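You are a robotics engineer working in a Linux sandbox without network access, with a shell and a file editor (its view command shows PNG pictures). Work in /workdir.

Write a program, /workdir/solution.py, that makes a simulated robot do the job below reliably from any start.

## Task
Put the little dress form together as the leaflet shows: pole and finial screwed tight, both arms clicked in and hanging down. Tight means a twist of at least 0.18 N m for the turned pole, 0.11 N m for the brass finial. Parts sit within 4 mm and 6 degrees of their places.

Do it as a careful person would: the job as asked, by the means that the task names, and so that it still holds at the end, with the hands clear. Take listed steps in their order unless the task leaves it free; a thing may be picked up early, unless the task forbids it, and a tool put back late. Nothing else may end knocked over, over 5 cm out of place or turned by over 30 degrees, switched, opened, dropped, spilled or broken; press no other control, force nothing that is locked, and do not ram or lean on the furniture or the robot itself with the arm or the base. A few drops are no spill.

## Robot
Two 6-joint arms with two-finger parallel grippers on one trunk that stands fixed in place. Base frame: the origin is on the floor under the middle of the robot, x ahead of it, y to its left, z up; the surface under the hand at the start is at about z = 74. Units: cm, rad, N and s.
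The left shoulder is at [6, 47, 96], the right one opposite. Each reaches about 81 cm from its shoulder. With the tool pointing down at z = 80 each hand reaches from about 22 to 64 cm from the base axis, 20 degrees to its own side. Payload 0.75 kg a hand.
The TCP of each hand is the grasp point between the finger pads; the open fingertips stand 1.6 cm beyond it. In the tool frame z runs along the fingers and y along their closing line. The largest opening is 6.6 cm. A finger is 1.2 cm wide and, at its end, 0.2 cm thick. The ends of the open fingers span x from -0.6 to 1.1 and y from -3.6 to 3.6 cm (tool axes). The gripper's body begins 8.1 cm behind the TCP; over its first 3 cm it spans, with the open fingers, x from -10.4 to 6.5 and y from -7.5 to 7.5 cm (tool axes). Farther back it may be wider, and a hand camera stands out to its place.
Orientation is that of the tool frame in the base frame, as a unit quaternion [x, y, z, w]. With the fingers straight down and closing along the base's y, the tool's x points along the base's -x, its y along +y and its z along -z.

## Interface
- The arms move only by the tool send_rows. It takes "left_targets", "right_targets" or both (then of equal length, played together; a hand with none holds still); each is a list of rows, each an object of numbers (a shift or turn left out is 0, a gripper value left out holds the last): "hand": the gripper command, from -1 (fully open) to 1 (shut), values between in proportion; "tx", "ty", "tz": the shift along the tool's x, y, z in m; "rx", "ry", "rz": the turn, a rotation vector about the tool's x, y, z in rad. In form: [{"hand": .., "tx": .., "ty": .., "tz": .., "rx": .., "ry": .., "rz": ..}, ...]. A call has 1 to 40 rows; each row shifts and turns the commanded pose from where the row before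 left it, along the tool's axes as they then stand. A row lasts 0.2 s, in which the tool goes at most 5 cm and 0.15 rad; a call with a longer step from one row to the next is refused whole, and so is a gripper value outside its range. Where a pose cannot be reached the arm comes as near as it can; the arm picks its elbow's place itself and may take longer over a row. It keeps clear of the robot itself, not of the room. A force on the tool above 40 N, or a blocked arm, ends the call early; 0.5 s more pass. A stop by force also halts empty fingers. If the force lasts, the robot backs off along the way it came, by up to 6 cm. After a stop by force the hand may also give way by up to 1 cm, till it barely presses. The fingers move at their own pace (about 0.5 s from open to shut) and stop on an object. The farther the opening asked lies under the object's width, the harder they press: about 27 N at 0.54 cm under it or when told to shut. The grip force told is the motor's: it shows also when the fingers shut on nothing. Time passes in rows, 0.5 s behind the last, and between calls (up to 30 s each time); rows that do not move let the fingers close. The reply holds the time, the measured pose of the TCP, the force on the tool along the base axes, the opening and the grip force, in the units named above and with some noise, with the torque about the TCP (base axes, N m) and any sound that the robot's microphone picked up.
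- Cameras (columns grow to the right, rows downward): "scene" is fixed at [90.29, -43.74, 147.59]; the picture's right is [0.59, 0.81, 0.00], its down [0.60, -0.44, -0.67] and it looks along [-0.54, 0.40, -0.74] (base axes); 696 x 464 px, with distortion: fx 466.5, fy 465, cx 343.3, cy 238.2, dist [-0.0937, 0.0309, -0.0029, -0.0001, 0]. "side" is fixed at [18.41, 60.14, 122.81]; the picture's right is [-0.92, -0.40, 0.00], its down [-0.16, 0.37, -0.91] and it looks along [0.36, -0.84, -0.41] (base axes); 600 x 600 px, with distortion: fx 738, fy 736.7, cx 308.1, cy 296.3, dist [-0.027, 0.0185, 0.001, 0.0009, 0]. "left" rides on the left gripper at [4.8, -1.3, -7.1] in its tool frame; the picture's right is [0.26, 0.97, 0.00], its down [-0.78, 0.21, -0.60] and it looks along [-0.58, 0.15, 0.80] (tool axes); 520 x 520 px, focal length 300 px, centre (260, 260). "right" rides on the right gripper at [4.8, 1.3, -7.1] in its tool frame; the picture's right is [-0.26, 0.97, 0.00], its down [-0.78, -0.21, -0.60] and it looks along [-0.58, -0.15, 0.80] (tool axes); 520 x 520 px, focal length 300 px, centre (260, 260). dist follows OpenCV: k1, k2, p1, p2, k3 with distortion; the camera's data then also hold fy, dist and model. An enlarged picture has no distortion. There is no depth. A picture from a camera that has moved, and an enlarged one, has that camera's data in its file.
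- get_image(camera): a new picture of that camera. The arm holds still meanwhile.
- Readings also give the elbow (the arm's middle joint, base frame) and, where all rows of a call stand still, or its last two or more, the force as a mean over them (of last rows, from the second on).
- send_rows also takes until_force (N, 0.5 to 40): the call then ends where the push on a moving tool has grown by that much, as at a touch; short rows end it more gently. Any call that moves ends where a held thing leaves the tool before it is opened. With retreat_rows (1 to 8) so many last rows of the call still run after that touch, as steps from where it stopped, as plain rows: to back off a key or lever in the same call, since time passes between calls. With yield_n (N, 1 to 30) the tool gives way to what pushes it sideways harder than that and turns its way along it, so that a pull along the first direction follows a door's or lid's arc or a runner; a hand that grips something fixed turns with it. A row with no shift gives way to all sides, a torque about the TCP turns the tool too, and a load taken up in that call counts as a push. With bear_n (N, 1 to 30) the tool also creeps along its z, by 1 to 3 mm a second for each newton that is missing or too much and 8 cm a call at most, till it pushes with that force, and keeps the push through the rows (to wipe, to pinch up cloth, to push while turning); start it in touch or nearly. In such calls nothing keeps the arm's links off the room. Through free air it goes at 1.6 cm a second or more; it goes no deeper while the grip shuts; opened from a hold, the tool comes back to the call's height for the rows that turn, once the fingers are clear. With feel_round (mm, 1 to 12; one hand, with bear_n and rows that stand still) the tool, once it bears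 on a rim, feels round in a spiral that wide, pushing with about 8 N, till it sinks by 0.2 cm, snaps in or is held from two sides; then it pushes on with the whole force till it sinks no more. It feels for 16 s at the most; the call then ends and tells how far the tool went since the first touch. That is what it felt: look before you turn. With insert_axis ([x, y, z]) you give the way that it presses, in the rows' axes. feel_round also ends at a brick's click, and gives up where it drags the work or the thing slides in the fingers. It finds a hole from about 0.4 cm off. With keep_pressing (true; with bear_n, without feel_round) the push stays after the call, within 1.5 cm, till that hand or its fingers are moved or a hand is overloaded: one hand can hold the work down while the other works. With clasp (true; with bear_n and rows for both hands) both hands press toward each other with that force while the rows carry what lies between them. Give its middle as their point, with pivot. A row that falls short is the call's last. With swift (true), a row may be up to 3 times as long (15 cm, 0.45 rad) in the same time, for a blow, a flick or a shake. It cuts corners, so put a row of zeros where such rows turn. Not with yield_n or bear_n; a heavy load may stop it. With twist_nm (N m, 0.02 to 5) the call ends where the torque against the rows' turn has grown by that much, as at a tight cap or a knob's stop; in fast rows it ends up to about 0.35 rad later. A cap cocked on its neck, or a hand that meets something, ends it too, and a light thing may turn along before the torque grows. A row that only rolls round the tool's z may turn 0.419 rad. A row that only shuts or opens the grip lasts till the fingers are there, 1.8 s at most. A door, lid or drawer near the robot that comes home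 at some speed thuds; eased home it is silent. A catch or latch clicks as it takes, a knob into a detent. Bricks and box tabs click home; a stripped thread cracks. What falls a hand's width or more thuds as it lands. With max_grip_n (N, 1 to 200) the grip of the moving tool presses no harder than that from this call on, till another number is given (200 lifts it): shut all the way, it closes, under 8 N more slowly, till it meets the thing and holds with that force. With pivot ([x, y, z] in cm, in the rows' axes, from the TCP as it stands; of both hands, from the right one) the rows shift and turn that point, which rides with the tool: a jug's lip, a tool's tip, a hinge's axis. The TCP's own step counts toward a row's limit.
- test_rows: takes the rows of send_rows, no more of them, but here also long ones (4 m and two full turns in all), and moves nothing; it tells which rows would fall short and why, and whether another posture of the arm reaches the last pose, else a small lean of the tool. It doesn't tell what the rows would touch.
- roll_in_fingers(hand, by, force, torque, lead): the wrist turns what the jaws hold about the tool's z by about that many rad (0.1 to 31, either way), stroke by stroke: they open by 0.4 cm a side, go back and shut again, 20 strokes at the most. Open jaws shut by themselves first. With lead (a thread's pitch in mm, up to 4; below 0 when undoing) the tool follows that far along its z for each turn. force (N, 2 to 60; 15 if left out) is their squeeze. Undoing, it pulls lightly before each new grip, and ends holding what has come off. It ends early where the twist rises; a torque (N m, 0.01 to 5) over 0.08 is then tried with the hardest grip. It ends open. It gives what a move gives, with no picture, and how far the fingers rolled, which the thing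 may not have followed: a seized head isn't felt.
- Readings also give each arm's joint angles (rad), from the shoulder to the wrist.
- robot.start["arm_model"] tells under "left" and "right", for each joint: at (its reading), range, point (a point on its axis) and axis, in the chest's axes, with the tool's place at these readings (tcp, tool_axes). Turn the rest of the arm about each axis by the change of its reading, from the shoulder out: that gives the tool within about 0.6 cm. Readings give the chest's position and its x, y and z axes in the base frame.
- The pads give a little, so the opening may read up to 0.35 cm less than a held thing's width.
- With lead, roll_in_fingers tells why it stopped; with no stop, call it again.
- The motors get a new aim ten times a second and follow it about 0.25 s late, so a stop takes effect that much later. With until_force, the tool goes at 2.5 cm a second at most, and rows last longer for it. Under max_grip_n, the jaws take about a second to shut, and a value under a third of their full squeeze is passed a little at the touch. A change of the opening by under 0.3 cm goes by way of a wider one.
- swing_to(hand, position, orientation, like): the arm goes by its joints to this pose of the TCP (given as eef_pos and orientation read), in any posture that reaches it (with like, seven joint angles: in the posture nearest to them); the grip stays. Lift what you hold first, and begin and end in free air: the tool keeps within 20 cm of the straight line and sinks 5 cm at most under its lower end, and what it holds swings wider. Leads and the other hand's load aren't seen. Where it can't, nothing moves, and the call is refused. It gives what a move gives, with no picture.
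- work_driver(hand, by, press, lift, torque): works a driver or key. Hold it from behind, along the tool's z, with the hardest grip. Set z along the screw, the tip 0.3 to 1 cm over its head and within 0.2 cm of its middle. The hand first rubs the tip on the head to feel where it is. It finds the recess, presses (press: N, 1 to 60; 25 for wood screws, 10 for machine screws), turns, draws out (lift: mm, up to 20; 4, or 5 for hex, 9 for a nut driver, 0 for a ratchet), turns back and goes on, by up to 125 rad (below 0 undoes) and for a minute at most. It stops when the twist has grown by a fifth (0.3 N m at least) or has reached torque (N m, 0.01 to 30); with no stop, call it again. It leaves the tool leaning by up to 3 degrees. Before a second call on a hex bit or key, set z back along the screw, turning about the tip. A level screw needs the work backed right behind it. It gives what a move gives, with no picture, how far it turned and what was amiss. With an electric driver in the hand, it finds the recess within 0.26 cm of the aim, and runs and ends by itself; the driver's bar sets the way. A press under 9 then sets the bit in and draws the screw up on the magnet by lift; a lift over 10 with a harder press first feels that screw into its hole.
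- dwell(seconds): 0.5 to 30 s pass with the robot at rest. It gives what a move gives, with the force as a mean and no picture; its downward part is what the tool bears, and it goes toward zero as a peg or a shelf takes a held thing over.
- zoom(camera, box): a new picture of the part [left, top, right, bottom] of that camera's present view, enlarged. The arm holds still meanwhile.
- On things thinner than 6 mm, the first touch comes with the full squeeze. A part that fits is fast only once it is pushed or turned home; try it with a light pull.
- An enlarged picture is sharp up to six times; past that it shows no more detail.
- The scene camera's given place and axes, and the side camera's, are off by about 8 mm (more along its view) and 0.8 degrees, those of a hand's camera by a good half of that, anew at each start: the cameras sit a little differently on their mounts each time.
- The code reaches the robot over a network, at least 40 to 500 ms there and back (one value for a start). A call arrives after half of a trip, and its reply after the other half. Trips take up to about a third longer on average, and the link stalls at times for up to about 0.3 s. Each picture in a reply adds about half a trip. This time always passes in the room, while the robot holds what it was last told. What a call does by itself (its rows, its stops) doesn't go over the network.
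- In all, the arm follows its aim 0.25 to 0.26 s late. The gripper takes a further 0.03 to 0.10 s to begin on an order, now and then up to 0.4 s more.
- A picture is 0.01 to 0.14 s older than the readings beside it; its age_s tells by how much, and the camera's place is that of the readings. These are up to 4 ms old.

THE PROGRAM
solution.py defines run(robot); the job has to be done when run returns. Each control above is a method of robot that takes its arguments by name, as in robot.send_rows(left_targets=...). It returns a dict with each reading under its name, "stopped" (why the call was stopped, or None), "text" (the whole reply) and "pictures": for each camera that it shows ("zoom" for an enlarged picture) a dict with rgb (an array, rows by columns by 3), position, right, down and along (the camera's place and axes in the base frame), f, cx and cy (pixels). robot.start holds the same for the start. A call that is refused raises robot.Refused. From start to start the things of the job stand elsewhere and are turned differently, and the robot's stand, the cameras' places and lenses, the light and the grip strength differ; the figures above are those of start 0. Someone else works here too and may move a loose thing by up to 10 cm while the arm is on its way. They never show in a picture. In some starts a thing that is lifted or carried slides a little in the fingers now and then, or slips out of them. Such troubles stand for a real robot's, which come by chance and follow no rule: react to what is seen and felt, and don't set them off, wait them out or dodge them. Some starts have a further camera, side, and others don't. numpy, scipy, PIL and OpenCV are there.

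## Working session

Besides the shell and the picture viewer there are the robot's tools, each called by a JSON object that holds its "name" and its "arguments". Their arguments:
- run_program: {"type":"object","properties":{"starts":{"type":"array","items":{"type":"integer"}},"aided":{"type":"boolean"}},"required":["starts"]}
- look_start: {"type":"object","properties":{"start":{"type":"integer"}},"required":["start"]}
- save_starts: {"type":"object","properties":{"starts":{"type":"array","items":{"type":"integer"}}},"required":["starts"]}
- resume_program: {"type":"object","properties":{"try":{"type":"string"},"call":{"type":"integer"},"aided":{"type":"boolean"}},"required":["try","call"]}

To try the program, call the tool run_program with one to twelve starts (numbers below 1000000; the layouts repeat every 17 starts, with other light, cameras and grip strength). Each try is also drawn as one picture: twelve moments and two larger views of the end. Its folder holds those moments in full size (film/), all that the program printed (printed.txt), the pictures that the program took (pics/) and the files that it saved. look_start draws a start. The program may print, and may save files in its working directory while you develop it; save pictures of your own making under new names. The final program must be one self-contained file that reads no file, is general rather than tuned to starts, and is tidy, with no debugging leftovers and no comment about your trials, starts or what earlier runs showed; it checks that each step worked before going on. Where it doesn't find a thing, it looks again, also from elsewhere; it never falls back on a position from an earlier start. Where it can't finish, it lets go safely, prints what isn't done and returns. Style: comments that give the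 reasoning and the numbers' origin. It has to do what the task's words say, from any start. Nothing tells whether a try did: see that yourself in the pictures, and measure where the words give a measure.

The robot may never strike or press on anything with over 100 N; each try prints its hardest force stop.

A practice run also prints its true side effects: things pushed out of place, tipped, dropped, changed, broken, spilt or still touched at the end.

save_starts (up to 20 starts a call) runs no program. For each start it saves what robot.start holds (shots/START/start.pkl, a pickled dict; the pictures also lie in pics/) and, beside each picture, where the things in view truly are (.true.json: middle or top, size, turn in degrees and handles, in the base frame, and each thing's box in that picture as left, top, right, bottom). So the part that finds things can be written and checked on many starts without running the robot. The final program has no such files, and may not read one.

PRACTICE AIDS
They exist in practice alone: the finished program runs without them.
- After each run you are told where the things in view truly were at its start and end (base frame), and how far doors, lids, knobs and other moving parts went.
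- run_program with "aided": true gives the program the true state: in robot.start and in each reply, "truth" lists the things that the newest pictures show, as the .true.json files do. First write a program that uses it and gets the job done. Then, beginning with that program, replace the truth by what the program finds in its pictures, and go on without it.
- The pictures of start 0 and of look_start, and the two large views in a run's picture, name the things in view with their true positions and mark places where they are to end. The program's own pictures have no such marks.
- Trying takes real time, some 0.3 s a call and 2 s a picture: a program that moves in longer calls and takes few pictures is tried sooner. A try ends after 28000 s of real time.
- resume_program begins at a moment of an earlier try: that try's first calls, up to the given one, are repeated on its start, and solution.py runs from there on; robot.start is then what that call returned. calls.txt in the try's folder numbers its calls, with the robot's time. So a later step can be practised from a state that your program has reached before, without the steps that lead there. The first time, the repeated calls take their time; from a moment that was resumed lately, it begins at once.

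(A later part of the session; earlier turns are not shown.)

```bash
cd /workdir; cat src/84_carrying.py src/85_fitting.py src/87_screwing.py
```

```text
# ---------------------------------------------------------------------------------------------
# Making room, and shifting parts to where the hand that needs them reaches well
# ---------------------------------------------------------------------------------------------
HANDY = 2.6  # a move that costs more is worth a stop on the way


class Carrier(Surveyor):
    def resting(self, part, spot, yaw):
        """The part's pose when it lies as laid out, with its middle over spot."""
        rest = part.twins(part.rests()[0])[bool(part in self.arms and part.pose[2, 1] < 0)]
        return frame(spot, about(2, yaw)) @ rest

    def fitter_of(self, part):
        return self.helper if part in self.arms else self.worker

    def free_places(self, part, carrier, count=8):
        """(cost, pose) pairs on the bare table, clear of the work, within the carrier's reach and
        as near as may be to where the part's fitter works best, 44 cm from its shoulder."""
        spots, yaws = grid(*BENCH, 2), YAWS[::2 if part in self.arms else 24]
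        outlines = np.array([carry(self.resting(part, np.zeros(3), yaw), part.points[::7]) for yaw in yaws])
        outlines = spots[:, None, None] + outlines
        space = self.room.space(outlines, [part]).min(2)
        near, far = (np.linalg.norm((spots - h.shoulder)[:, :2], axis=1)[:, None] for h in (self.fitter_of(part), carrier))
        cost = 0.05 * np.abs(near - 44) + 0.1 * np.maximum(far - 56, 0) + 3 / (space + 0.01)
        # The gripper's bracket sweeps 12.5 cm round the pole, at the height of the torso's chest.
        from_work = np.linalg.norm((outlines - self.place)[..., :2], axis=3).min(2)
        cost[np.minimum(space, from_work - (11 if part is self.torso else 6.5)) < 2] = np.inf
        places, taken = [], []
        for i in np.argsort(cost.min(1)):
            if cost[i].min() < np.inf and len(taken) < count and all(np.linalg.norm(spots[i] - t) > 4 for t in taken):
                taken.append(spots[i])
                turns = zip(cost[i], yaws) if part in self.arms else ((cost[i, 0], yaw) for yaw in YAWS)
                places += [(c, self.resting(part, spots[i], yaw)) for c, yaw in turns if c < np.inf]
        return places

    def shift(self, part, move):
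        self.take(part, move)
        self.sight.look(move.hand.camera, part)
        self.put_down(part, move)

    def stops(self, part):
        """Each hand's cheapest moves that set the part down on a free place."""
        grasps = self.grasps(part)
        if part in self.arms:
            grasps = [grasp for hold in ARM_HOLDS for grasp in self.grasps(part, hold=hold)]
        for hand in self.hands:
            places = self.free_places(part, hand)
            for _ in range(3):
                move = self.choose(part, grasps, places, UP * 3, [hand])
                if move is None:
                    break
                yield move
                places = [(cost, pose) for cost, pose in places
                          if np.linalg.norm(carry(pose, part.middle) - carry(move.goal, part.middle)) > 3]

    def set_aside(self, part):
        move = min(self.stops(part), key=lambda move: move.cost, default=None)
        if move is None:
            raise Trouble(f"there is no place for the {part.name}")
        self.shift(part, move)

    def best_stop(self, part, chooser, least):
        """The stop on the way, if any, after which the chooser's move costs less than `least`."""
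        best, here = None, part.local
        for stop in self.stops(part):
            part.local = stop.goal
            onward = chooser()
            part.local = here
            if onward is not None and onward.cost + 0.3 * max(stop.cost - HANDY, 0) < least:
                best, least = stop, onward.cost + 0.3 * max(stop.cost - HANDY, 0)
        return best

    def arrange(self, part, chooser, needed=True):
        """The move that chooser finds, after a stop on the way where that makes it much easier.
        If there is none and it is needed, the neighbour that is to blame is set aside."""
        direct = chooser()
        if direct is None or direct.cost > HANDY:
            stop = self.best_stop(part, chooser, np.inf if direct is None else direct.cost - 0.5)
            if stop is not None:
                self.shift(part, stop)
                direct = chooser()
        if direct is not None or not needed:
            return direct
        neighbours = [p for p in self.parts if p.known and p.parent is None and p not in (part, self.foot)]
        for other in sorted(neighbours, key=lambda p: np.linalg.norm(p.centre - part.centre) - p.size)[:3]:
            other.known = False
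            to_blame = chooser() or self.best_stop(part, chooser, np.inf)
            other.known = True
            if to_blame:
                self.set_aside(other)
                direct = self.arrange(part, chooser, False)
                if direct is not None:
                    return direct
        raise Trouble(f"no hand can bring the {part.name} to its place")

    def plan_work(self):
        """Choose where to build. The finial ends up 34 cm high, and a hand gets straight down onto
        it only 41 to 47 cm from its shoulder; the other hand reaches there from up to 73 cm.
        Each part that has to be shifted, being in the way or too far from its hand, costs about 1."""
        spots, options = grid(*BENCH, 1), []
        spots = spots[self.room.space(spots, self.parts) > 6]
        for hand, other in (self.hands, self.hands[::-1]):
            near, far = (np.linalg.norm((spots - h.shoulder)[:, :2], axis=1) for h in (hand, other))
            relays = sum(np.linalg.norm((p.centre - (other if p in self.arms else hand).shoulder)[:2]) > 62
                         for p in self.parts)
            for spot, a, b in zip(spots, near, far):
                if 41 < a < 47 and b < 73:
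                    gaps = {p: np.linalg.norm((carry(p.pose, p.points) - spot)[:, :2], axis=1).min()
                            - (13 if p is self.torso else 7.5) for p in self.parts if p is not self.foot}
                    in_way = [p for p in gaps if gaps[p] < 0]
                    cost = 0.15 * abs(a - 44) + 0.08 * abs(b - 68) + sum(1 + p.heavy for p in in_way) \
                        + 0.7 * relays + 0.1 * sum(max(3 - abs(gap), 0) for gap in gaps.values())
                    options.append((cost, hand, spot, in_way))
        if not options:
            raise Trouble("there is no place to build the form")
        _, self.worker, self.place, in_way = min(options, key=lambda option: option[0])
        self.helper = self.room.other(self.worker)
        return in_way

    def fetch_arm(self, arm):
        """The helper's move that takes a padded arm to the shoulder of the torso, turned to suit.
        With its camera toward the arm's upper end, it sees the peg."""
        goals = [(0, frame(self.torso.pose[:3, 3], about(2, yaw)) @ self.socket(1).seat) for yaw in YAWS]
        return self.choose(arm, self.grasps(arm, (-100, -90, -80)), goals, (-3.5, 0, 0), [self.helper], True, self.stack())

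    def as_if_built(self, action):
        """The action's result with the form standing in its place."""
        saved = self.belief.save()
        self.foot.put(None, frame(self.place), np.zeros(6))
        for part, mate in self.mates.items():
            part.put(mate.base, mate.base.pose @ mate.seat, np.zeros(6))
        result = action()
        self.belief.restore(saved)
        return result

    def lay_arms_ready(self):
        """Once the torso is on, it is in the way of shifting the padded arms."""
        for arm in sorted(self.arms, key=lambda a: np.linalg.norm(a.centre - self.helper.shoulder)):
            self.arrange(arm, lambda: self.as_if_built(lambda: self.fetch_arm(arm)), False)

    def set_foot(self):
        for part in self.plan_work():
            self.set_aside(part)
        self.lay_arms_ready()
        if np.linalg.norm((self.foot.pose[:3, 3] - self.place)[:2]) > 1.5:
            goals = [(0, frame(self.place, about(2, yaw))) for yaw in YAWS]
            self.shift(self.foot, self.arrange(self.foot, lambda: self.choose(
                self.foot, self.grasps(self.foot), goals, UP * 3, self.hands)))
# ---------------------------------------------------------------------------------------------
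# Fitting: bringing a held part onto its stud or into its hole
# ---------------------------------------------------------------------------------------------
class Fitter(Carrier):
    def offer(self, hand, mate, out):
        """The tool's pose that holds its part `out` cm off the seat; a round part keeps its turn."""
        part, seat = hand.held, mate.base.pose @ shifted(mate.seat, mate.out * out)
        if part not in self.arms:
            seat = frame(seat[:3, 3], turn_between(part.pose[:3, 2], seat[:3, 2]) @ part.pose[:3, :3])
        return self.tool_for(hand, seat)

    def standing_out(self, part, mate):
        """How far the part is off its seat: along the way in, and aside."""
        off = (inverse(mate.base.pose) @ part.pose)[:3, 3] - mate.seat[:3, 3]
        return off @ mate.out, np.linalg.norm(np.cross(off, mate.out))

    def watch(self, hand, mate):
        """Bring the other hand's camera up, looking as nearly along the line on which the fingers
        close as they allow: a held part can swivel about that line."""
        observer, mouth = self.room.other(hand), carry(mate.base.pose, mate.mouth)
        side = hand.pose[:3, 1] * np.sign(hand.pose[:3, 1] @ (observer.shoulder - mouth))
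        return self.sight.aim(observer, mouth + np.outer([-0.5, 0, 0.5], UP), 20,
                              from_about(heading(side), 20 * DEG), but=[mate.base, hand.held], part=hand.held)

    def look_at_mate(self, camera, part, mate):
        """True if the part shows and its base does not belie it. A held part may have slid or
        swivelled between the pads since the last look, but not across them."""
        mouth = carry(mate.base.pose, mate.mouth)
        points = np.vstack([part.corners, mouth + (2.5 + 0.3 * part.size) * np.vstack([np.eye(3), -np.eye(3)])])
        for slide, swivel in ((0.15, 0.03), (0.7, 0.2)):
            if isinstance(part.parent, Linkage):
                self.belief.loosen(part.slot, [slide, 0.02, slide, 0.01, swivel, 0.01])
            part_seen, base_seen = self.sight.look(camera, part, mate.base, points=points)
            if part_seen and base_seen is not False:
                return True
            self.belief.loosen(self.foot.slot, [0.3, 0.3, 0, 0, 0, 0])
        return False

    def insert(self, hand, mate):
        """Peck: come down lightly, and if the part lands beside the mouth, lift it and look again.
        Pressing on would swivel it in the fingers."""
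        part, camera = hand.held, self.room.other(hand).camera
        for _ in range(6):
            hand.way_out = self.offer(hand, mate, mate.entry + 1.6)
            hand.glide(hand.way_out)
            hand.feed(self.offer(hand, mate, mate.entry + 1.2), gain=0.8)
            if not self.look_at_mate(camera, part, mate):
                raise Trouble(f"the {part.name} is not seen over the {mate.base.name}")
            for out in (0.9, 0.65, 0.4):
                hand.feed(self.offer(hand, mate, mate.entry + out))
            hand.push(self.offer(hand, mate, mate.entry - 0.8), 3.5, 0.25, 0.3)
            if self.look_at_mate(camera, part, mate) and self.standing_out(part, mate)[0] < mate.entry - 0.35:
                return
        raise Trouble(f"the {part.name} does not go onto the {mate.base.name}")

    def mount(self, part):
        """Set a round part onto its stud."""
        mate = self.mates[part]

        def chooser():
            goals = [(0, mate.base.pose @ mate.seat @ frame(R=about(2, yaw))) for yaw in YAWS]
            return self.choose(part, self.grasps(part), goals, UP * (mate.entry + 2), self.hands, True)

        move = self.arrange(part, chooser)
        hand, camera = move.hand, self.room.other(move.hand).camera
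        self.take(part, move)
        self.sight.look(hand.camera, part)
        self.go(hand, move.leaving)
        self.sight.look(hand.camera, part, mate.base)
        if not self.watch(hand, mate):
            raise Trouble(f"no camera gets a view of the {mate.base.name}")
        if mate.base is self.torso:
            self.belief.loosen(self.torso.slot, [0.1] * 3 + [0.003] * 3)
        if not self.look_at_mate(camera, part, mate):
            raise Trouble(f"the {part.name} is not seen over the {mate.base.name}")
        self.insert(hand, mate)
        for force in (4.5, 7, 9):
            hand.push(self.offer(hand, mate, -1.0), force, 0.4)
            self.look_at_mate(camera, part, mate)
            out = self.standing_out(part, mate)[0] - mate.loose
            if out < 0.3:
                break
        if out > max(mate.entry / 2, 0.3):
            raise Trouble(f"the {part.name} sticks on the {mate.base.name}")
        seat = mate.base.pose @ shifted(mate.seat, mate.out * mate.loose)
        seat[:3, :3] = turn_between(part.pose[:3, 2], seat[:3, 2]) @ part.pose[:3, :3]
        hand.relax()
        self.let_go(hand, mate.base, seat, [0.04, 0.04, 0.1 + abs(out), 0.01, 0.01, 0.05])
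        self.confirm(camera, part, mate, mate.loose + 0.3)

    def confirm(self, camera, part, mate, within):
        """See that the part sits on its seat. If it is not there at all, it counts as lost."""
        if not self.look_at_mate(camera, part, mate):
            part.put(None, part.pose, np.zeros(6))
            part.known = False
            raise Trouble(f"the {part.name} is not seen on the {mate.base.name}")
        if self.standing_out(part, mate)[0] > within:
            raise Trouble(f"the {part.name} does not sit on the {mate.base.name}")
# ---------------------------------------------------------------------------------------------
# Screwing: long strokes of the last joint, with the fingers straight down the part's axis
# ---------------------------------------------------------------------------------------------
ROLLS = np.linspace(-2.9, 2.9, 30)


class Screwer(Fitter):
    def over(self, part, R):
        """The tool on the part's axis at its holding height, turned about like R."""
        height, _, beyond = HOLDS[part.name]
        return frame(carry(part.pose, UP * (height + beyond)), turn_between(R[:, 2], -UP) @ R)

    def straddle(self, hand, part):
        """Lower the open fingers round a part that stands on the stack."""
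        tool = self.over(part, tool_axes(heading(part.centre - hand.shoulder)))
        rise = carry(part.pose, part.points)[:, 2].max() + TIP + 0.8 - tool[2, 3]
        postures = hand.postures(tool)[:1] + hand.postures(shifted(tool, UP * rise), 0.02)[:1]
        if len(postures) < 2:
            raise Trouble(f"the {hand.side} arm does not reach over the {part.name}")
        self.go(hand, [np.r_[postures[0][:5], roll] for roll in ROLLS[::3]] + postures, HOLDS[part.name][1] + 1.6)
        if not self.sight.look(hand.camera, part, part.parent)[0]:
            raise Trouble(f"the {part.name} is not seen on its stud")
        hand.settle(shifted(self.over(part, hand.pose[:3, :3]), UP * rise), 0.3, 1)
        hand.glide(self.over(part, hand.pose[:3, :3]))

    def sweep(self, hand):
        """The widest range through which the last joint can turn in this posture."""
        postures = np.c_[np.tile(hand.joints[:5], (len(ROLLS), 1)), ROLLS]
        free = (self.room.clearance(hand, postures, None, [], self.stack()) > 0.7) & (roomy(postures) > 0.3)
        runs = [ROLLS[list(run)] for ok, run in itertools.groupby(range(len(ROLLS)), free.__getitem__) if ok]
        run = max(runs, key=len, default=[])
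        if len(run) < 6:
            raise Trouble(f"the {hand.side} hand has no room to turn")
        return run[0], run[-1]

    def regrip(self, hand, part, roll, squeeze):
        """Open a little, turn the empty fingers to `roll`, centre them and grip again.
        Returns the twist that the empty turn took."""
        hand.grip(HOLDS[part.name][1] + 1.0)
        way = np.sign(roll - hand.joints[5])
        hand.roll(roll - hand.joints[5])
        friction = way * hand.moment[2]
        self.belief.loosen(self.foot.slot, [0.15, 0.15, 0, 0, 0, 0])
        self.belief.loosen(part.slot, [0, 0, 0.08, 0, 0, 0])
        self.sight.look(hand.camera, part, part.parent)
        hand.settle(self.over(part, hand.pose[:3, :3]), 0.12, 2)
        hand.grip(0, squeeze)
        return friction

    def screw(self, hand, part, tight, squeeze):
        """Turn the part in till the twist is a third over `tight`. The reading includes the last
        joint's friction, which shows when the empty fingers turn back."""
        self.straddle(hand, part)
        low, high = self.sweep(hand)
        turned, frictions = 0.0, []
        while turned < 70:  # the threads take up to 6 turns, and the fingers slip a little
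            frictions.append(self.regrip(hand, part, low, squeeze))
            hand.feed(shifted(hand.pose, -UP * 0.15), UP, 0)
            stopped = hand.roll(high - 0.25 - hand.joints[5], twist_nm=0.6 * tight)
            turned += max(hand.joints[5] - low, 1)
            if stopped:
                # A stop lets the joint spring back, so the last of the way goes in small steps.
                # Pressing down keeps the foot from turning on the table.
                hand.feed(shifted(hand.pose, -UP * 0.25), UP, 0)
                twists = []
                for _ in range(8):
                    hand.roll(0.025)
                    twists.append(hand.moment[2])
                hand.relax()
                if np.mean(sorted(twists)[-3:]) - max(np.median(frictions), 0.03) > 1.33 * tight:
                    return self.release(hand, part)
        raise Trouble(f"the {part.name} does not get tight")

    def release(self, hand, part):
        hand.grip(hand.gap + 1.6)
        self.back_off(hand, part)

    def steady(self, hand):
        """Hold the torso's neck from the side, under the cap, so that it cannot turn on its rod."""
        neck, options = carry(self.torso.pose, UP * 18.95), []
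        for pitch, swing in itertools.product((90, 100), range(-45, 46, 15)):
            R = tool_axes(heading(neck - hand.shoulder) + swing * DEG, pitch * DEG)
            tool = frame(neck - R[:, 2] * 1.1, R)
            rated = self.rate(hand, [tool @ frame((0, 0, -back)) for back in (0, 3, 7)], 4.8, [], self.stack())
            if rated:
                options.append((rated[0], Grasp(inverse(self.torso.pose) @ tool, 2.7, 0), rated[1]))
        if not options:
            raise Trouble(f"the {hand.side} arm does not reach the torso's neck")
        self.close_on(hand, self.torso, *min(options, key=lambda option: option[0])[1:])
        if hand.gap < 2:
            raise Trouble("the fingers missed the torso's neck")
        self.belief.loosen(self.torso.slot, [0.1, 0.1, 0.03, 0.007, 0.007, 0.02])
```

```bash
cd /workdir; cat src/89_hanging.py src/95_job.py src/25_shapes.py src/40_belief.py
```

```text
# ---------------------------------------------------------------------------------------------
# Hanging the padded arms: one hand pushes the peg, the other backs the form at its finial
# ---------------------------------------------------------------------------------------------
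class Hanger(Screwer):
    def present(self, holder, mate, goal):
        """Turn the torso on its rod, by the tight finial, till the seat is turned like goal.
        The holder keeps its grip, with its camera where it sees that shoulder from above."""
        low, high = self.sweep(holder)
        for _ in range(5):
            turning = -turn_of(goal[:3, :3] @ (self.torso.pose @ mate.seat)[:3, :3].T)[2]
            facing = turn_of(turn_between(holder.pose[:3, 0] * [1, 1, 0], -goal[:3, 0]))[2]
            aside = -1 if holder is self.left else 1
            views = holder.joints[5] - facing + aside * np.pi / 3 + np.array([-2, 0, 2]) * np.pi
            view = min(views, key=lambda roll: abs(roll - np.clip(roll, low, high)))
            view = np.clip(view, low, high)
            start = np.clip(view - turning, low, high)
            if abs(turning) < 4 * DEG and abs(holder.joints[5] - view) < 0.3 and holder.grip_force > 5:
                return
            self.regrip(holder, self.finial, start, 18)
            turned = np.clip(start + turning, low, high) - holder.joints[5]
            holder.roll(turned)
            self.torso.local = self.torso.local @ frame(R=about(2, -turned))
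            self.belief.loosen(self.torso.slot, [0, 0, 0, 0, 0, 0.04])
            self.sight.look(holder.camera, self.torso)
        raise Trouble("the torso does not turn on its rod")

    def look_at_peg(self, holder, hand, mate):
        """From above and from behind; True if the arm shows in both views."""
        arm = hand.held
        points = carry(self.torso.pose, mate.mouth) + 4.5 * np.vstack([np.eye(3), -np.eye(3)])
        for sd in ([0.15, 0.03, 0.15, 0.04, 0.04, 0.02], [0.6, 0.05, 0.6, 0.15, 0.15, 0.1]):
            self.belief.loosen(arm.slot, sd)
            seen = [self.sight.look(h.camera, arm, self.torso, points=points) for h in (holder, hand)]
            if any(pair[0] for pair in seen) and any(pair[1] for pair in seen) and \
                    not any(pair[0] is False for pair in seen):
                return True
        return False

    def press(self, holder, hand, mate, forces):
        """Lean on the peg, harder step by step till it snaps, and let off again. The holder leans
        against it with 0.77 of that: the ratio of the two heights above the foot."""
        axis, mouth = -self.torso.pose[:3, :3] @ mate.out, carry(self.torso.pose, mate.mouth)
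        bases = {h: h.command for h in (holder, hand)}

        def lean(force):
            targets = {}
            for h, share, point in ((hand, 1, mouth), (holder, -0.77, holder.pose[:3, 3])):
                command = bases[h] + h.lean(share * force * axis, point)
                targets[h.side + "_targets"], h.command = h.rows([command]) + [{}], command
            reply = self.robot.send_rows(**targets)
            for h in bases:
                h.read(reply)
                if reply["stopped"]:
                    h.command, h.way = h.joints, np.zeros(6)
            return not reply["stopped"]

        for force in forces:
            if self.clicked() or not lean(force):
                return
        lean(1)

    def clicked(self):
        return self.robot.sounds[-1:] in (["snap"], ["click"])

    def plug(self, holder, hand, mate):
        """Feed the peg in. A miss is hardly felt, since the form gives way, but it is seen."""
        arm = hand.held
        self.robot.sounds.clear()
        for _ in range(6):
            hand.way_out = self.offer(hand, mate, PEG + 1.5)
            hand.glide(hand.way_out)
            for outs in ((1.9,), (1.7, 1.5, 1.3)):
                for out in outs:
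                    hand.feed(self.offer(hand, mate, out))
                if not self.look_at_peg(holder, hand, mate):
                    raise Trouble("the padded arm is not seen at the shoulder")
            axis = -self.torso.pose[:3, :3] @ mate.out
            for out in (1.15, 0.95, 0.75, 0.5):
                hand.feed(self.offer(hand, mate, out), axis, 0.3)
            self.belief.loosen(self.torso.slot, [0.1, 0.1, 0.02, 0.005, 0.005, 0.03])
            if self.look_at_peg(holder, hand, mate) and self.standing_out(arm, mate)[0] < PEG - 0.25:
                for out in (0.25, 0):
                    hand.feed(self.offer(hand, mate, out), axis, 0.3)
                self.press(holder, hand, mate, (1, 2, 3, 4, 6, 8, 10))
                if self.clicked():
                    return
        raise Trouble("the padded arm does not click in")

    def hang(self, arm, mate):
        holder, hand = self.worker, self.helper
        move = self.arrange(arm, lambda: self.fetch_arm(arm))
        self.straddle(holder, self.finial)
        self.present(holder, mate, move.goal)
        self.take(arm, move)
        self.sight.look(hand.camera, arm)
        self.go(hand, move.leaving)
        self.belief.loosen(self.torso.slot, [0.1, 0.1, 0.05, 0.007, 0.007, 0.02])
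        self.belief.loosen(arm.slot, [0.2, 0.04, 0.2, 0.07, 0.06, 0.02])
        if not self.look_at_peg(holder, hand, mate):
            raise Trouble("the padded arm is not seen at the shoulder")
        self.plug(holder, hand, mate)
        self.let_go(hand, self.torso, self.torso.pose @ mate.seat, [0.15, 0.03, 0.03, 0.05, 0.01, 0.01], 1.4)
        self.confirm(hand.camera, arm, mate, 0.3)
        self.release(holder, self.finial)
# ---------------------------------------------------------------------------------------------
# The job: the leaflet's steps, each tried again after a look round if it goes wrong
# ---------------------------------------------------------------------------------------------
class Job(Hanger):
    def steps(self):
        return [("finding the parts", self.survey),
                ("1, the iron foot", self.set_foot),
                ("2, the pin dish", lambda: self.put_on(self.dish)),
                ("3, the pole, screwed tight", self.screw_pole),
                ("4, the collar", lambda: self.put_on(self.collar)),
                ("5, the torso", self.put_torso_on),
                ("6, the neck cap", lambda: self.put_on(self.cap)),
                ("7, the finial, screwed tight", self.screw_finial),
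                ("8, the first padded arm", lambda: self.add_arm(1)),
                ("8, the second padded arm", lambda: self.add_arm(2)),
                ("drawing the hands back", self.withdraw)]

    def put_on(self, part):
        if part.parent is None:
            self.mount(part)

    def put_torso_on(self):
        self.lay_arms_ready()
        self.put_on(self.torso)

    def screw_pole(self):
        self.put_on(self.pole)
        self.screw(self.worker, self.pole, 0.18, 200)
        self.check_screwed(self.pole)

    def screw_finial(self):
        self.put_on(self.finial)
        self.steady(self.helper)
        self.screw(self.worker, self.finial, 0.11, 20)
        self.release(self.helper, self.torso)
        self.check_screwed(self.finial)

    def check_screwed(self, part):
        self.belief.loosen(part.slot, [0, 0, 0.3, 0, 0, 0])
        from_side = from_about(heading(self.helper.shoulder - part.centre), 20 * DEG)
        self.sight.aim(self.helper, carry(part.pose, UP * 1.5), 20, from_side, but=[part])
        self.confirm(self.helper.camera, part, self.mates[part], 0.25)

    def add_arm(self, count):
        hung = [arm for arm in self.arms if arm.parent is self.torso]
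        if len(hung) < count:
            arm = min((a for a in self.arms if a not in hung), key=lambda a: np.linalg.norm(a.centre - self.helper.shoulder))
            toward_helper = np.sign(self.torso.pose[:3, 0] @ (self.helper.shoulder - self.torso.centre))
            self.hang(arm, self.socket(-np.sign(hung[0].local[0, 3]) if hung else toward_helper))

    def withdraw(self):
        for hand in self.hands:
            self.park(hand)

    def free_hand(self, hand):
        """Bring a hand to a safe state: nothing held, and clear of the parts."""
        hand.read(self.robot.dwell(seconds=0.5))
        hand.relax()
        part = hand.held
        if part is not None and hand.gap < HOLDS[part.name][1] - 0.5:
            part.put(None, part.pose, np.zeros(6))
            part.known, hand.held = False, None
        if hand.way_out is not None:
            way_out, hand.way_out = hand.way_out, None
            hand.glide(way_out)
        if hand.held is not None:
            self.put_back(hand)
        else:
            hand.grip(hand.gap + 1.6)
            near = min((p for p in self.parts if p.known), default=None,
                       key=lambda p: np.linalg.norm(carry(p.pose, p.points) - hand.pose[:3, 3], axis=1).min())
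            if near is not None and self.room.clearance(hand, hand.joints, but=[self.room.other(hand)])[0] < 2.5:
                self.back_off(hand, near)

    def put_back(self, hand):
        """Set the held part down on a free place, with the grip that it has."""
        part, options = hand.held, []
        for cost, pose in self.free_places(part, hand):
            tools = [self.tool_for(hand, shifted(pose, UP * height)) for height in (0, 3)]
            rated = self.rate(hand, tools, hand.gap + 1, [], [part])
            if rated:
                options.append(Move(cost + rated[0], hand, None, pose, None, rated[1]))
        if not options:
            raise Trouble(f"there is no place for the {part.name}")
        self.put_down(part, min(options, key=lambda move: move.cost))

    def recover(self):
        for hand in sorted(self.hands, key=lambda h: h.held is None):
            self.free_hand(hand)
        if self.room.clutter.size or self.room.bare.any():
            self.look_round()

    def work(self):
        """Returns the steps that are not done."""
        steps = self.steps()
        for done, (name, step) in enumerate(steps):
            for attempt in range(5):
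                try:
                    if attempt:
                        self.recover()
                    step()
                    break
                except Trouble as trouble:
                    print(f"Step {name}: {trouble}.")
            else:
                return [name for name, _ in steps[done:]]
        return []

    def give_up(self):
        for action in (self.free_hand, self.park):
            for hand in self.hands:
                try:
                    action(hand)
                except Trouble as trouble:
                    print(f"While letting go: {trouble}.")


def finish(job):
    left = job.work()
    if left:
        job.give_up()
        print("Not done:", "; ".join(left))
    else:
        print("The dress form is together.")


def run(robot):
    finish(Job(robot))
# The parts, measured from enlarged pictures. Each has its origin in the middle of its underside,
# but for the padded arm: its origin is where the peg leaves the washer, the peg runs along x.
FOOT = [Lathe("iron", [(0, 0, 0), (0, 0, 5.484), (0.402, 0, 5.476), (0.512, 0, 5.405), (1.27, 0, 2.697),
                       (1.851, 0, 1.715), (2.2, 1, 1.7), (2.2, 0, 0)]),
        Lathe("steel", [(2.2, 0, 0), (2.2, 1, 0.29), (3.864, 0, 0.29), (4, 0, 0.19), (4, 0, 0)])]
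DISH = [Lathe("brass", [(0, 0, 0.39), (0, 0, 2.362), (0.308, 0, 2.781), (1.42, 1, 2.784), (1.42, 1, 2.634),
                        (0.632, 1, 2.536), (0.424, 1, 0.339), (0, 0, 0.39)])]
POLE = [Lathe("wood", [(0, 0, 0), (0, 0, 1.368), (0.6, 0, 1.38), (1.12, 0, 0.9), (1.618, 0, 0.891),
                       (2.889, 0, 1.304), (3.593, 0, 1.283), (4.238, 0, 1.235), (5.212, 0, 0.906),
                       (5.86, 0, 0.79), (6.15, 0, 1.17), (6.45, 1, 1.19), (6.5, 0, 0)]),
        Lathe("steel", [(6.5, 0, 0), (6.5, 1, 0.5), (12.178, 0, 0.495), (12.6, 0, 0.294), (12.6, 0, 0)])]
COLLAR = [Lathe("brass", [(0, 0, 0.55), (0, 0, 1.354), (0.14, 0, 1.51), (1.221, 1, 1.504), (1.375, 1, 1.356),
                          (1.38, 1, 0.62), (1.271, 1, 0.54), (0, 0, 0.55)])]
CAP = [Lathe("wood", [(0, 0, 0.3), (0, 0, 1.374), (0.136, 0, 1.527), (0.854, 0, 1.532), (0.998, 0, 1.163),
                      (1.004, 1, 0.279), (0, 0, 0.3)])]
FINIAL = [Lathe("brass", [(0, 0, 0), (0, 0, 0.831), (0.237, 0, 0.848), (0.633, 0, 0.601), (0.993, 0, 0.638),
                          (1.42, 0, 1.136), (2.337, 0, 1.206), (3.063, 0, 0.515), (3.584, 0, 0.102), (3.6, 0, 0)])]
SOCKET = np.array([5.0, 0.1, 15.48])  # mouth of the hole in the shoulder on the torso's +x side
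TORSO = [Lathe("linen", [(0, 0, 0), (0, 0, 3.83, 0.08, 0.58, 0, 0.07), (1.2, 0, 3.95, 0.1, 0.6, 0, 0.07),
                         (2.56, 2, 4.03, 0.12, 0.61, 0.01, 0.07), (4.2, 0, 3.62, 0.13, 0.58, 0, 0.06),
                         (6.0, 0, 3.03, 0.08, 0.48, 0, 0.06), (7.72, 2, 2.59, 0, 0.35, 0, 0.04),
                         (9.4, 0, 2.77, -0.06, 0.37, 0, 0.04), (11, 0, 3.07, -0.17, 0.42, -0.05, 0, 0.22),
                         (12.46, 2, 3.31, -0.2, 0.53, -0.07, 0.03, 0.75), (14, 0, 3.25, -0.24, 0.61, 0, 0, 0.09),
                         (15.6, 0, 2.92, 0.03, 0.88, 0.09, 0.11), (16.8, 0, 2.5, 0.25, 1.01, 0.13, 0.26),
                         (17.6, 0, 1.87, 0.15, 0.55, 0.08, 0.08), (18.38, 2, 1.4, 0.1, 0.01),
                         (20, 1, 1.31, 0, 0.01), (20, 0, 0)]),
         Lathe("brass", [(20, 0, 0), (20, 1, 0.235), (21.81, 0, 0.235), (21.9, 0, 0.16), (21.9, 0, 0)])]
TORSO += [Lathe("wood", [(3.6, 0, 0.31), (3.92, 0, 1.045), (4.92, 1, 1.05), (5, 0, 0.97), (5, 0, 0.44),
                         (4.87, 1, 0.31), (3.6, 0, 0.31)], frame(SOCKET * [0, 1, 1], about(1, s * np.pi / 2)))
          for s in (1, -1)]
ARM = [Lathe("linen", [(-14.55, 0, 0), (-14.52, 0, 0.22), (-14.3, 0, 0.5), (-13.84, 0, 0.63), (-7, 0, 0.87),
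                       (0, 0, 1.08), (0.51, 0, 0.95), (0.82, 0, 0.69), (1, 0, 0.3), (1, 0, 0)],
             frame((-1.11, 0, 0.4), about(1, 0.074))),
       Lathe("wood", [(-0.6, 0, 0), (-0.6, 0, 0.95), (0, 1, 0.95), (0, 0, 0)], frame(R=about(1, np.pi / 2))),
       Lathe("brass", [(0, 0, 0), (0, 1, 0.295), (0.74, 0, 0.29), (0.98, 0, 0.15), (0.98, 0, 0)],
             frame(R=about(1, np.pi / 2)))]
# ---------------------------------------------------------------------------------------------
# Belief: one Kalman filter over the arms' errors, the cameras' mounts and the parts' poses
# ---------------------------------------------------------------------------------------------
class Belief:
    """Holds the joint covariance. Each node keeps its own estimate and takes corrections."""

    def __init__(self):
        self.covariance, self.nodes = np.zeros((0, 0)), []

    def add(self, node, sd):
        node.belief, node.slot = self, len(self.covariance) + np.arange(len(sd))
        self.covariance = np.pad(self.covariance, (0, len(sd)))
        self.nodes.append(node)
        self.forget(node.slot, sd)

    def forget(self, slot, sd):
        self.covariance[slot], self.covariance[:, slot] = 0, 0
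        self.loosen(slot, sd)

    def loosen(self, slot, sd):
        self.covariance[slot, slot] += np.square(sd)

    def save(self):
        return self.covariance.copy(), [dict(vars(node)) for node in self.nodes]

    def restore(self, saved):
        self.covariance = saved[0].copy()
        for node, state in zip(self.nodes, saved[1]):
            vars(node).update(state)

    def blank(self):
        return np.zeros((6, len(self.covariance)))

    def spread(self, H):
        return H @ self.covariance @ H.T

    def update(self, H, information, evidence):
        """Take in a measurement of H @ state, given in information form (may be singular)."""
        PH = self.covariance @ H.T
        gain = PH @ np.linalg.inv(np.eye(len(H)) + information @ H @ PH)
        self.covariance -= gain @ information @ PH.T
        self.covariance = (self.covariance + self.covariance.T) / 2
        change = gain @ evidence
        for node in self.nodes:
            node.correct(change[node.slot])


class Linkage:
    """Where an arm's tool truly is. The readings are off by joint offsets (the task's 2 to 6
    degrees) and by the place of the arm's base; a small wandering error covers the rest."""
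    SD = np.r_[0.03, 0.02, 0.02, 0.05, 0.04, 0.04, [0.5] * 3, 0.007, 0.007, 1e-4]
    WANDER_SD = np.r_[[0.07] * 3, [0.003] * 3]

    def __init__(self, belief, side):
        self.shoulder, self.joints = SHOULDER[side], np.zeros(6)
        self.errors = np.zeros(18)  # joint offsets, twist of the base, wandering twist of the tool
        belief.add(self, np.r_[self.SD, self.WANDER_SD])

    def correct(self, change):
        self.errors = self.errors + change

    def base(self):
        return nudged(frame(self.shoulder), self.errors[6:12]) @ frame(-self.shoulder)

    def tool(self, q):
        T = self.base() @ chain(self.shoulder, q + self.errors[:6])[0]
        return frame(T[..., :3, 3] + self.errors[12:15], turn(self.errors[15:]) @ T[..., :3, :3])

    def postures(self, T):
        """The joint readings at which the tool truly is at T."""
        T = inverse(self.base()) @ nudged(T, -self.errors[12:])
        return [q - self.errors[:6] for q in solve_arm(self.shoulder, T)]

    @property
    def pose(self):
        return self.tool(self.joints)

    def sensitivity(self, point):
        H = self.belief.blank()
        H[:, self.slot] = np.hstack([jacobian(self.shoulder, self.joints + self.errors[:6], point),
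                                     screws(np.eye(3), self.shoulder, point),
                                     screws(np.eye(3), self.pose[:3, 3], point)])
        return H

    def moved_to(self, q):
        """The wandering error fades with the way that the joints have gone."""
        keep = np.exp(-np.abs(q - self.joints).sum() / 0.8)
        self.joints, slot = q, self.slot[12:]
        self.errors[12:] *= keep
        self.belief.covariance[slot] *= keep
        self.belief.covariance[:, slot] *= keep
        self.belief.loosen(slot, self.WANDER_SD * np.sqrt(1 - keep ** 2))


class Body:
    """A camera or a part. It rides on a parent (an arm or a part), or stands in the room."""

    def __init__(self, belief, parent, local, sd):
        self.parent, self.local = parent, local
        belief.add(self, sd)

    def correct(self, change):
        self.local = nudged(self.local, change)

    @property
    def pose(self):
        return self.local if self.parent is None else self.parent.pose @ self.local

    def sensitivity(self, point):
        H = self.belief.blank() if self.parent is None else self.parent.sensitivity(point)
        axes = np.eye(3) if self.parent is None else self.parent.pose[:3, :3]
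        H[:, self.slot] = screws(axes, self.pose[:3, 3], point)
        return H

    def put(self, parent, pose, sd):
        """Start afresh at this pose in the room, from now on riding on parent."""
        self.parent, self.local = parent, pose if parent is None else inverse(parent.pose) @ pose
        self.belief.forget(self.slot, sd)
```

```bash
cd /workdir; cat dev/harness.py dev/mock.py dev/build.py dev/ed.py dev/off.py; cat /tmp/mall.sh
```

```text
import pickle,base64,zlib,time,traceback,sys
np.set_printoptions(precision=3,suppress=True,linewidth=200)
LOG=open('log.txt','w')
def log(*a):
    print(G['calls'],*a,file=LOG); LOG.flush()
G=dict(calls=0,t=0,truth={},reply=None,n=0,pics=True)
class Spy:
    def __init__(s,robot): s._r=robot; s.start=robot.start; s.Refused=robot.Refused
    def __getattr__(s,name):
        if name.startswith('_'): raise AttributeError(name)
        f=getattr(s._r,name)
        def call(**k):
            r=f(**k); G['calls']+=1; G['t']=r.get('t',G['t']); G['reply']=r
            if r.get('pictures') and r.get('truth'): G['truth']=r['truth']
            odd=[l for l in r['text'].split('\n') if l.strip() and not l.startswith(('left_','right_','chest','truth','t:','left joints allow','right joints allow','stops so far'))]
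            odd=[l for l in odd if not (name in('zoom','get_image','swing_to','dwell') and not r.get('stopped') and G.get('quiet',1))]
            if odd: log('TEXT',name,' | '.join(odd)[:400],[(k,r[k]) for k in r if not k.startswith(('left','right','chest','truth','text','pictures')) and k not in('t','stopped')])
            return r
        return call
    def __getstate__(s): return {}
def overlay(view,room,name,note=''):
    im=view.rgb.copy();view.pose=view.camera.pose
    for p in room.parts:
        if p.known and (p.centre-view.eye)@view.pose[:3,2]>2:
            e=Edges(view,p.solids,p.pose,room.screens(view.camera,[p]))
            if len(e.points):
                u=np.round(e.pixels(view,p.pose)[0]).astype(int); im[u[:,1],u[:,0]]=(0,255,0)
    cv2.putText(im,name+' '+note,(4,14),0,0.45,(255,255,0),1)
    cv2.imwrite(name+'.jpg',im[:,:,::-1],[1,92])
_fit,_all=Sight.fit,Sight.measure_all
def fit(s,view,part):
    f=_fit(s,view,part)
    if f.count>=20: view.notes=getattr(view,'notes',[])+['%s %.2f/%.0f/%.1f'%(part.name.split()[-1],f.support,f.surprise,f.share)+(' d'+str(f.twist[:3].round(2)) if np.abs(f.twist[:3]).max()>.08 else '')]
    return f
def measure_all(s,view,first=()):
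    r=_all(s,view,first);G['n']+=1;name='v%03d_%s'%(G['calls'],view.camera.name)
    log(name,'f%.0f'%view.focal,', '.join(getattr(view,'notes',[])))
    if G['pics']: overlay(view,s.room,name)
    return r
Sight.fit,Sight.measure_all=fit,measure_all
_send=Hand.send
def send(s,rows,**k):
    r=_send(s,rows,**k)
    n=sys._getframe(1).f_code.co_name
    if G.get('verbose',1): log(' '+s.side[0],n+('' if n=='feed' else str(len(rows))),'%.2f %.2f %.2f'%tuple(s.pose[:3,3]),'F %.0f %.0f %.1f'%tuple(s.force),*(['Mz',s.moment[2]] if n=='roll' else []),*(['gap',s.gap,s.grip_force] if n=='grip' else []),*(['q',s.joints.round(2)] if len(rows)>9 else []))
    return r
Hand.send=send
def true_of(part):
    c=[t for t in G['truth'] if t['name']==part.name]
    return min(c,key=lambda t:np.linalg.norm(part.centre-t['centre'])) if c else None
def compare(job,*parts):
    for p in parts or job.parts:
        t=true_of(p)
        if t and p.known: log('  ',p.name,'est',p.centre.round(2),'est-true',(p.centre-t['centre']).round(2),'tilt est %.1f true'%(angle_between(p.pose[:3,2],UP)/DEG),t['tilt'],'yaw',t['yaw'])
def snapshot(job):
    ix=lambda x,l:None if x is None else l.index(x)
    return dict(cov=job.belief.covariance,hands=[{k:getattr(h,k) for k in('mount','command','way','shut','way_out')}|dict(err=h.linkage.errors,joints=h.joints,held=ix(h.held,job.parts)) for h in job.hands],
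      nodes=[(n.local,ix(n.parent,job.belief.nodes),getattr(n,'known',None)) if isinstance(n,Body) else None for n in job.belief.nodes],
      lens={c.name:(c.lens.focal,c.lens.centre,c.lens.size) for c in job.belief.nodes if isinstance(c,Camera)},calls=G['calls'],step=G.get('step',0),
      room={k:getattr(job.room,k) for k in('clutter','bare','reaches')},worker=ix(getattr(job,'worker',None),job.hands),place=getattr(job,'place',None))
def checkpoint(job,name):
    job.robot.dwell(seconds=0.5)
    pickle.dump(snapshot(job),open('ck_%s.pkl'%name,'wb'));log('CHECKPOINT',name,G['calls'],'t',G['t'])
def restore(cls,robot,d):
    pics={}
    for n,(f,c,size) in d['lens'].items():
        pics[n]=dict(rgb=np.zeros((size[1],size[0],3),np.uint8),position=[0,0,0],right=[1,0,0],down=[0,1,0],along=[0,0,1],f=f,cx=c[0]+.5,cy=c[1]+.5)
    robot.start=dict(robot.start,pictures=pics)
    job=cls(robot)
    for n,x in zip(job.belief.nodes,d['nodes']):
        if x: n.local=x[0];n.parent=None if x[1] is None else job.belief.nodes[x[1]];n.known=x[2]
    for h,x in zip(job.hands,d['hands']):
        for k in('mount','command','way','shut','way_out'): setattr(h,k,x[k])
        h.linkage.errors=x['err'];h.held=None if x['held'] is None else job.parts[x['held']]
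    job.belief.covariance=d['cov'];vars(job.room).update(d['room']);G['calls']=d['calls']
    if d['worker'] is not None: job.worker,job.helper,job.place=job.hands[d['worker']],job.hands[1-d['worker']],d['place']
    return job
def mv(m): return 'None' if m is None else '%s cost %.1f pitch %.0f -> %s'%(m.hand.side,m.cost,angle_between(-m.grasp.local[:3,2],UP)/DEG if m.grasp else 0,m.goal[:3,3].round(0))
def loud(cls,name,fmt=None,cmp=False):
    f=getattr(cls,name)
    def g(s,*a,**k):
        nm=[x.name if isinstance(x,Part) else x.side if isinstance(x,Hand) else mv(x) if isinstance(x,Move) else '' for x in a];t=time.process_time()
        if not fmt: log('>>',name,*nm)
        r=f(s,*a,**k)
        if fmt: log('>>',name,*nm,fmt(s,r),'cpu %.1f'%(time.process_time()-t))
        if cmp: compare(s,*[x for x in a if isinstance(x,Part)])
        return r
    setattr(cls,name,g)
loud(Carrier,'plan_work',lambda s,r:(s.worker.side,s.place,[p.name for p in r]))
loud(Carrier,'arrange',lambda s,r:mv(r))
loud(Sight,'aim',lambda s,r:r)
loud(Sight,'find',lambda s,r:r)
loud(Fitter,'standing_out',lambda s,r:'%.2f aside %.2f'%r)
for n in 'take put_down let_go insert confirm straddle steady present plug press recover free_hand look_round regrip'.split(): loud(Job,n,cmp=n in('put_down','confirm'))
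_T=Trouble.__init__
def _ti(s,*a): _T(s,*a);G['where']=[f.name for f in traceback.extract_stack()[-9:-1] if f.name not in('g','<lambda>')]
Trouble.__init__=_ti
_print=print
def print(*a,**k):
    _print(*a,**k)
    if not k: log('PRINT',*a,G.get('where'))
def main(robot):
    job=restore(Job,robot,CK) if 'CK' in globals() else Job(robot);first=CK['step'] if 'CK' in globals() else 0
    def wrap(i,name,step):
        def f():
            if G.get('step')!=i:
                G['step']=i
                if i>first: checkpoint(job,i)
            if i>=G.get('stop',99): raise SystemExit
            log('== STEP',i,name,'t',G['t'],'real %.0f cpu %.0f'%(time.time()-T0,time.process_time()));step()
            if i==0: compare(job);cv2.imwrite('map.png',(job.room.bare*120+job.room.covered(job.parts)*100).astype(np.uint8)[::-1,::-1]);log(job.room.reaches.T)
        return name,f
    steps=[wrap(i,*s) for i,s in enumerate(job.steps())][first:];job.steps=lambda:steps
    try: finish(job)
    except SystemExit: pass
    log('END t',G['t'],'real %.0f cpu %.0f'%(time.time()-T0,time.process_time()))
T0=time.time()
def seed_from_truth(job,truth,sd=0.5):
    for t in truth:
        c=np.array(t['centre']);cand=[p for p in job.parts if p.name==t['name']]
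        if not cand or any(p.known and np.linalg.norm(p.centre-c)<4 for p in cand): continue
        p=[p for p in cand if not p.known]
        if not p: continue
        p=p[0];yaw=t['yaw']*DEG
        if p.name=='padded arm':
            x=level(yaw+np.pi/2);z=level(yaw)*np.sign(np.cos(yaw))+UP*.022;R=np.c_[x,np.cross(z,x),z]
            o=c-R@p.middle;o[2]=74.99;p.put(None,frame(o,R),[sd,sd,.03,.015,.01,.05])
        else: p.put(None,frame([c[0],c[1],74],about(2,yaw)),[sd,sd,.01,.001,.001,.05*(p is job.torso)])
        p.known=True
def run(robot):
    robot=Spy(robot)
    try: main(robot)
    except Exception: log(traceback.format_exc())
"""Kinematic mock: perfect rows, looks by geometry alone. python3 dev/mock.py START..."""
exec(open('/workdir/dev/t_col.py').read().split("if __name__")[0])
import traceback
VERB=int(__import__('os').environ.get('V',0))
class Mock:
    class Refused(Exception): pass
    def __init__(s,start):
        s.start=start;s.t=0;s.calls=0;s.pics=0
        s.q={k:np.delete(start[k+'_joint angles'],2)*MIRROR[k] for k in SHOULDER}
        for k in SHOULDER:
            P=frame(start[k+'_eef_pos'],Rotation.from_quat(start[k+'_orientation']).as_matrix())
            s.q[k]=min(solve_arm(SHOULDER[k],P),key=lambda q:np.abs(q-s.q[k]).sum())
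        s.cmd={k:chain(SHOULDER[k],s.q[k])[0] for k in SHOULDER};s.gap={k:6.6 for k in SHOULDER};s.gf={k:0 for k in SHOULDER};s.strokes=0;s.mz=0
    def reply(s,stopped=None):
        r=dict(stopped=stopped,t=s.t);s.calls+=1;s.t+=.3
        for k in SHOULDER:
            P=chain(SHOULDER[k],s.q[k])[0]
            r|={k+'_eef_pos':P[:3,3],k+'_orientation':Rotation.from_matrix(P[:3,:3]).as_quat(),k+'_finger_gap':s.gap[k],k+'_grasp_force':s.gf[k],k+'_wrist_force':[0,0,0],k+'_moment':[0,0,s.mz],k+'_joint angles':np.insert(s.q[k]*MIRROR[k],2,0)}
        return r
    def dwell(s,seconds): s.t+=seconds;return s.reply()
    def swing_to(s,hand,position,orientation,like):
        s.q[hand]=np.delete(like,2)*MIRROR[hand];s.cmd[hand]=chain(SHOULDER[hand],s.q[hand])[0];s.t+=1.5;return s.reply()
    def send_rows(s,left_targets=None,right_targets=None,twist_nm=None,**o):
        for k,rows in(('left',left_targets),('right',right_targets)):
            for row in rows or ():
                sh=np.array([row.get(a,0) for a in('tx','ty','tz')])*100;tu=np.array([row.get(a,0) for a in('rx','ry','rz')],float)
                if np.linalg.norm(sh)>5 or np.linalg.norm(tu)>(.419 if not tu[:2].any() and not sh.any() else .15): raise s.Refused('long row %s %s'%(sh,tu))
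                s.cmd[k]=s.cmd[k]@frame(sh,turn(tu));qs=solve_arm(SHOULDER[k],s.cmd[k])
                if not qs: raise Exception('unreachable row')
                q=min(qs,key=lambda q:np.abs(q-s.q[k]).sum())
                if np.abs(q-s.q[k]).max()>.6: print('JUMP',k,s.q[k],q)
                # dead band
                d=q-s.q[k];s.q[k]=s.q[k]+np.sign(d)*np.maximum(np.abs(d)-Hand.BAND/2,0)
                if 'hand' in row:
                    s.gap[k]=(1-row['hand'])/2*6.6;s.gf[k]=0
                    if row['hand']==1:
                        P=chain(SHOULDER[k],s.q[k])[0]
                        p=min(s.job.parts,key=lambda p:min(np.linalg.norm(carry(p.pose@p.solids[0].pose,UP*h[0])-carry(P,UP*.9)) for h in [HOLDS[p.name]]+ARM_HOLDS*(p.solids is ARM)))
                        s.gap[k]=HOLDS[p.name][1]-.1 if p.solids is not ARM else 1.65;s.gf[k]=27
        s.t+=.5+.2*len(left_targets or right_targets)
        if twist_nm:
            s.strokes+=1
            if s.strokes%2==0: s.mz=.4;return s.reply('twist')
        if any('hand' in r for r in left_targets or right_targets): s.mz=0
        return s.reply()
def look(s,camera,*parts,points=None):
    s.robot.robot.t+=.6;s.robot.robot.pics+=1
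    v=camera.preview();out=[]
    for p in parts:
        e=Edges(v,p.solids,p.pose,s.room.screens(camera,[p]),2);n=len(e.points)
        out.append(True if n>=(20 if e.share>.25 else 60) else None)
        if VERB>1 or not out[-1] and VERB: print('      look',camera.name,p.name,n,'%.2f'%e.share,sys._getframe(1).f_code.co_name)
    return out
Sight.look=look
_push=Hand.push
def push(s,goal,force,step=.3,gain=0):
    f=sys._getframe(1);L=f.f_locals;job=L['self']
    if f.f_code.co_name=='put_down': goal=job.tool_for(s,L['move'].goal)
    elif f.f_code.co_name=='mount': goal=job.offer(s,L['mate'],L['mate'].loose)
    return _push(s,goal,force,step,gain)
Hand.push=push
Hanger.press=lambda s,*a:s.robot.sounds.append('snap')
_cs=Job.check_screwed
def cs(s,part): part.local=frame(s.mates[part].seat[:3,3],part.local[:3,:3]);return _cs(s,part)
Job.check_screwed=cs
def survey(job):
    T=job.robot.robot.T
    for t in T:
        c=[p for p in job.parts if p.name==t['name'] and not p.known]
        if c: c[0].put(None,true_pose(t),[.05]*3+[.001]*3);c[0].known=True
    assert all(p.known for p in job.parts),[p.name for p in job.parts if not p.known]
    R=job.room;x,y=R.cells[:,:2].T;far=max(p.corners[:,0].max() for p in job.parts)+3;near=min(31,min(p.corners[:,0].min() for p in job.parts)-2)
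    bare=(x>near)&(x<far)&(y>-36)&(y<36);cl=np.zeros(len(x),bool)
    for t in T:
        if t['name'] not in SH and t['centre'][2]<90 and max(t['size'][:2])<20: cl|=np.hypot(x-t['centre'][0],y-t['centre'][1])<max(t['size'][:2])/2+.7
    R.bare=R.as_image(bare&~cl)>0;th=R.as_image(cl&bare)>0;th[1::2]=th[:,1::2]=False
    R.clutter=np.vstack([R.cells[th.ravel()]+UP*z for z in(1.5,4.4)]);R.reaches=np.array([(far,p.centre[1]) for p in job.parts])
    for h in job.hands: job.park(h)
Job.survey=survey
Job.look_round=lambda s:None
def loud(cls,name,fmt):
    f=getattr(cls,name)
    def g(s,*a,**k):
        t=time.process_time();r=f(s,*a,**k);print('   ',name,fmt(s,r,*a),'cpu %.1f'%(time.process_time()-t));return r
    setattr(cls,name,g)
def mv(m): return 'None' if m is None else '%s cost %.1f pitch %.0f -> %s'%(m.hand.side,m.cost,angle_between(-m.grasp.local[:3,2],UP)/DEG,m.goal[:3,3].round(0))
loud(Carrier,'plan_work',lambda s,r:(s.worker.side,s.place,[p.name for p in r]))
loud(Carrier,'shift',lambda s,r,p,m:(p.name,mv(m)))
loud(Carrier,'arrange',lambda s,r,p,*a:(p.name,mv(r)))
if __name__=='__main__':
  for st in sys.argv[1:]:
    r=Mock(pickle.load(open(f'/workdir/shots/{st}/start.pkl','rb')));r.T=truths(st)
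    if len([t for t in r.T if t['name'] in SH])<9: r.T=truths(int(st)+17)
    job=r.job=Job(r);t0=time.process_time();print('START',st)
    for name,step in job.steps():
        try: step()
        except Trouble as e:
            print('  TROUBLE',name,e,[f.name for f in traceback.extract_tb(e.__traceback__)][2:]);break
        if VERB: print('  done',name,'t %.0f'%r.t,'cpu %.0f'%(time.process_time()-t0))
    print('  end t %.0f calls %d pics %d cpu %.0f'%(r.t,r.calls,r.pics,time.process_time()-t0))
import glob,sys,base64,zlib
def source(extra=()):
    out=[]
    for f in sorted(glob.glob('/workdir/src/*.py'))+list(extra):
        if f.endswith('.pkl'): out.append('CK=pickle.loads(zlib.decompress(base64.b64decode(%r)))'%base64.b64encode(zlib.compress(open(f,'rb').read())))
        else: out.append(open(f).read().strip('\n'))
    return '\n\n\n'.join(out)+'\n'
if __name__=='__main__':
    open('/workdir/solution.py','w').write(source(sys.argv[1:]))
def edit(p,*pairs):
    p='/workdir/'+p;s=open(p).read()
    for a,b in pairs:
        if isinstance(a,tuple):
            i=s.index(a[0]);j=len(s) if a[1] is None else s.index(a[1],i);s=s[:i]+b+s[j:]
        else:
            assert s.count(a)>=1,(p,a);s=s.replace(a,b)
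    open(p,'w').write(s)
exec(open('/workdir/dev/lib.py').read())
import os
os.makedirs('/tmp/off',exist_ok=True);os.chdir('/tmp/off')
exec(open('/workdir/dev/harness.py').read())
def log(*a): _print(*a)
print=_print
class Fake:
    Refused=KeyError
def offline(path,cls=None):
    d=pickle.load(open('/workdir/'+path,'rb'));r=Fake();r.start=pickle.load(open('/workdir/shots/0/start.pkl','rb'))
    job=restore(cls or Job,r,d)
    for h,x in zip(job.hands,d['hands']): h.linkage.joints=x['joints']
    return job
cd /workdir; export OMP_NUM_THREADS=1 OPENBLAS_NUM_THREADS=1
(python3 dev/mock.py ${A:-0 1 2 3 4 5 6 7 8} > /tmp/m1.txt 2>&1 &  python3 dev/mock.py ${B:-9 10 11 12 13 14 15 16} > /tmp/m2.txt 2>&1; wait)
cat /tmp/m1.txt /tmp/m2.txt | sed -e "s/ cpu [0-9]*\.[0-9]$//" -e "s/cost //; s/pitch /p/; s/    arrange /  /; s/[(')]//g; s/ -> .*//; s/left/L/; s/right/R/; s/  */ /g; s/\(iron\|pin\|turned\|brass\|linen\|neck\|padded\) //g; s/, \([LR]\)/ \1/; s/plan_work//; s/array//" | tr '\n' ';' | sed 's/START/\nS/g' | cut -c1-420; echo
```

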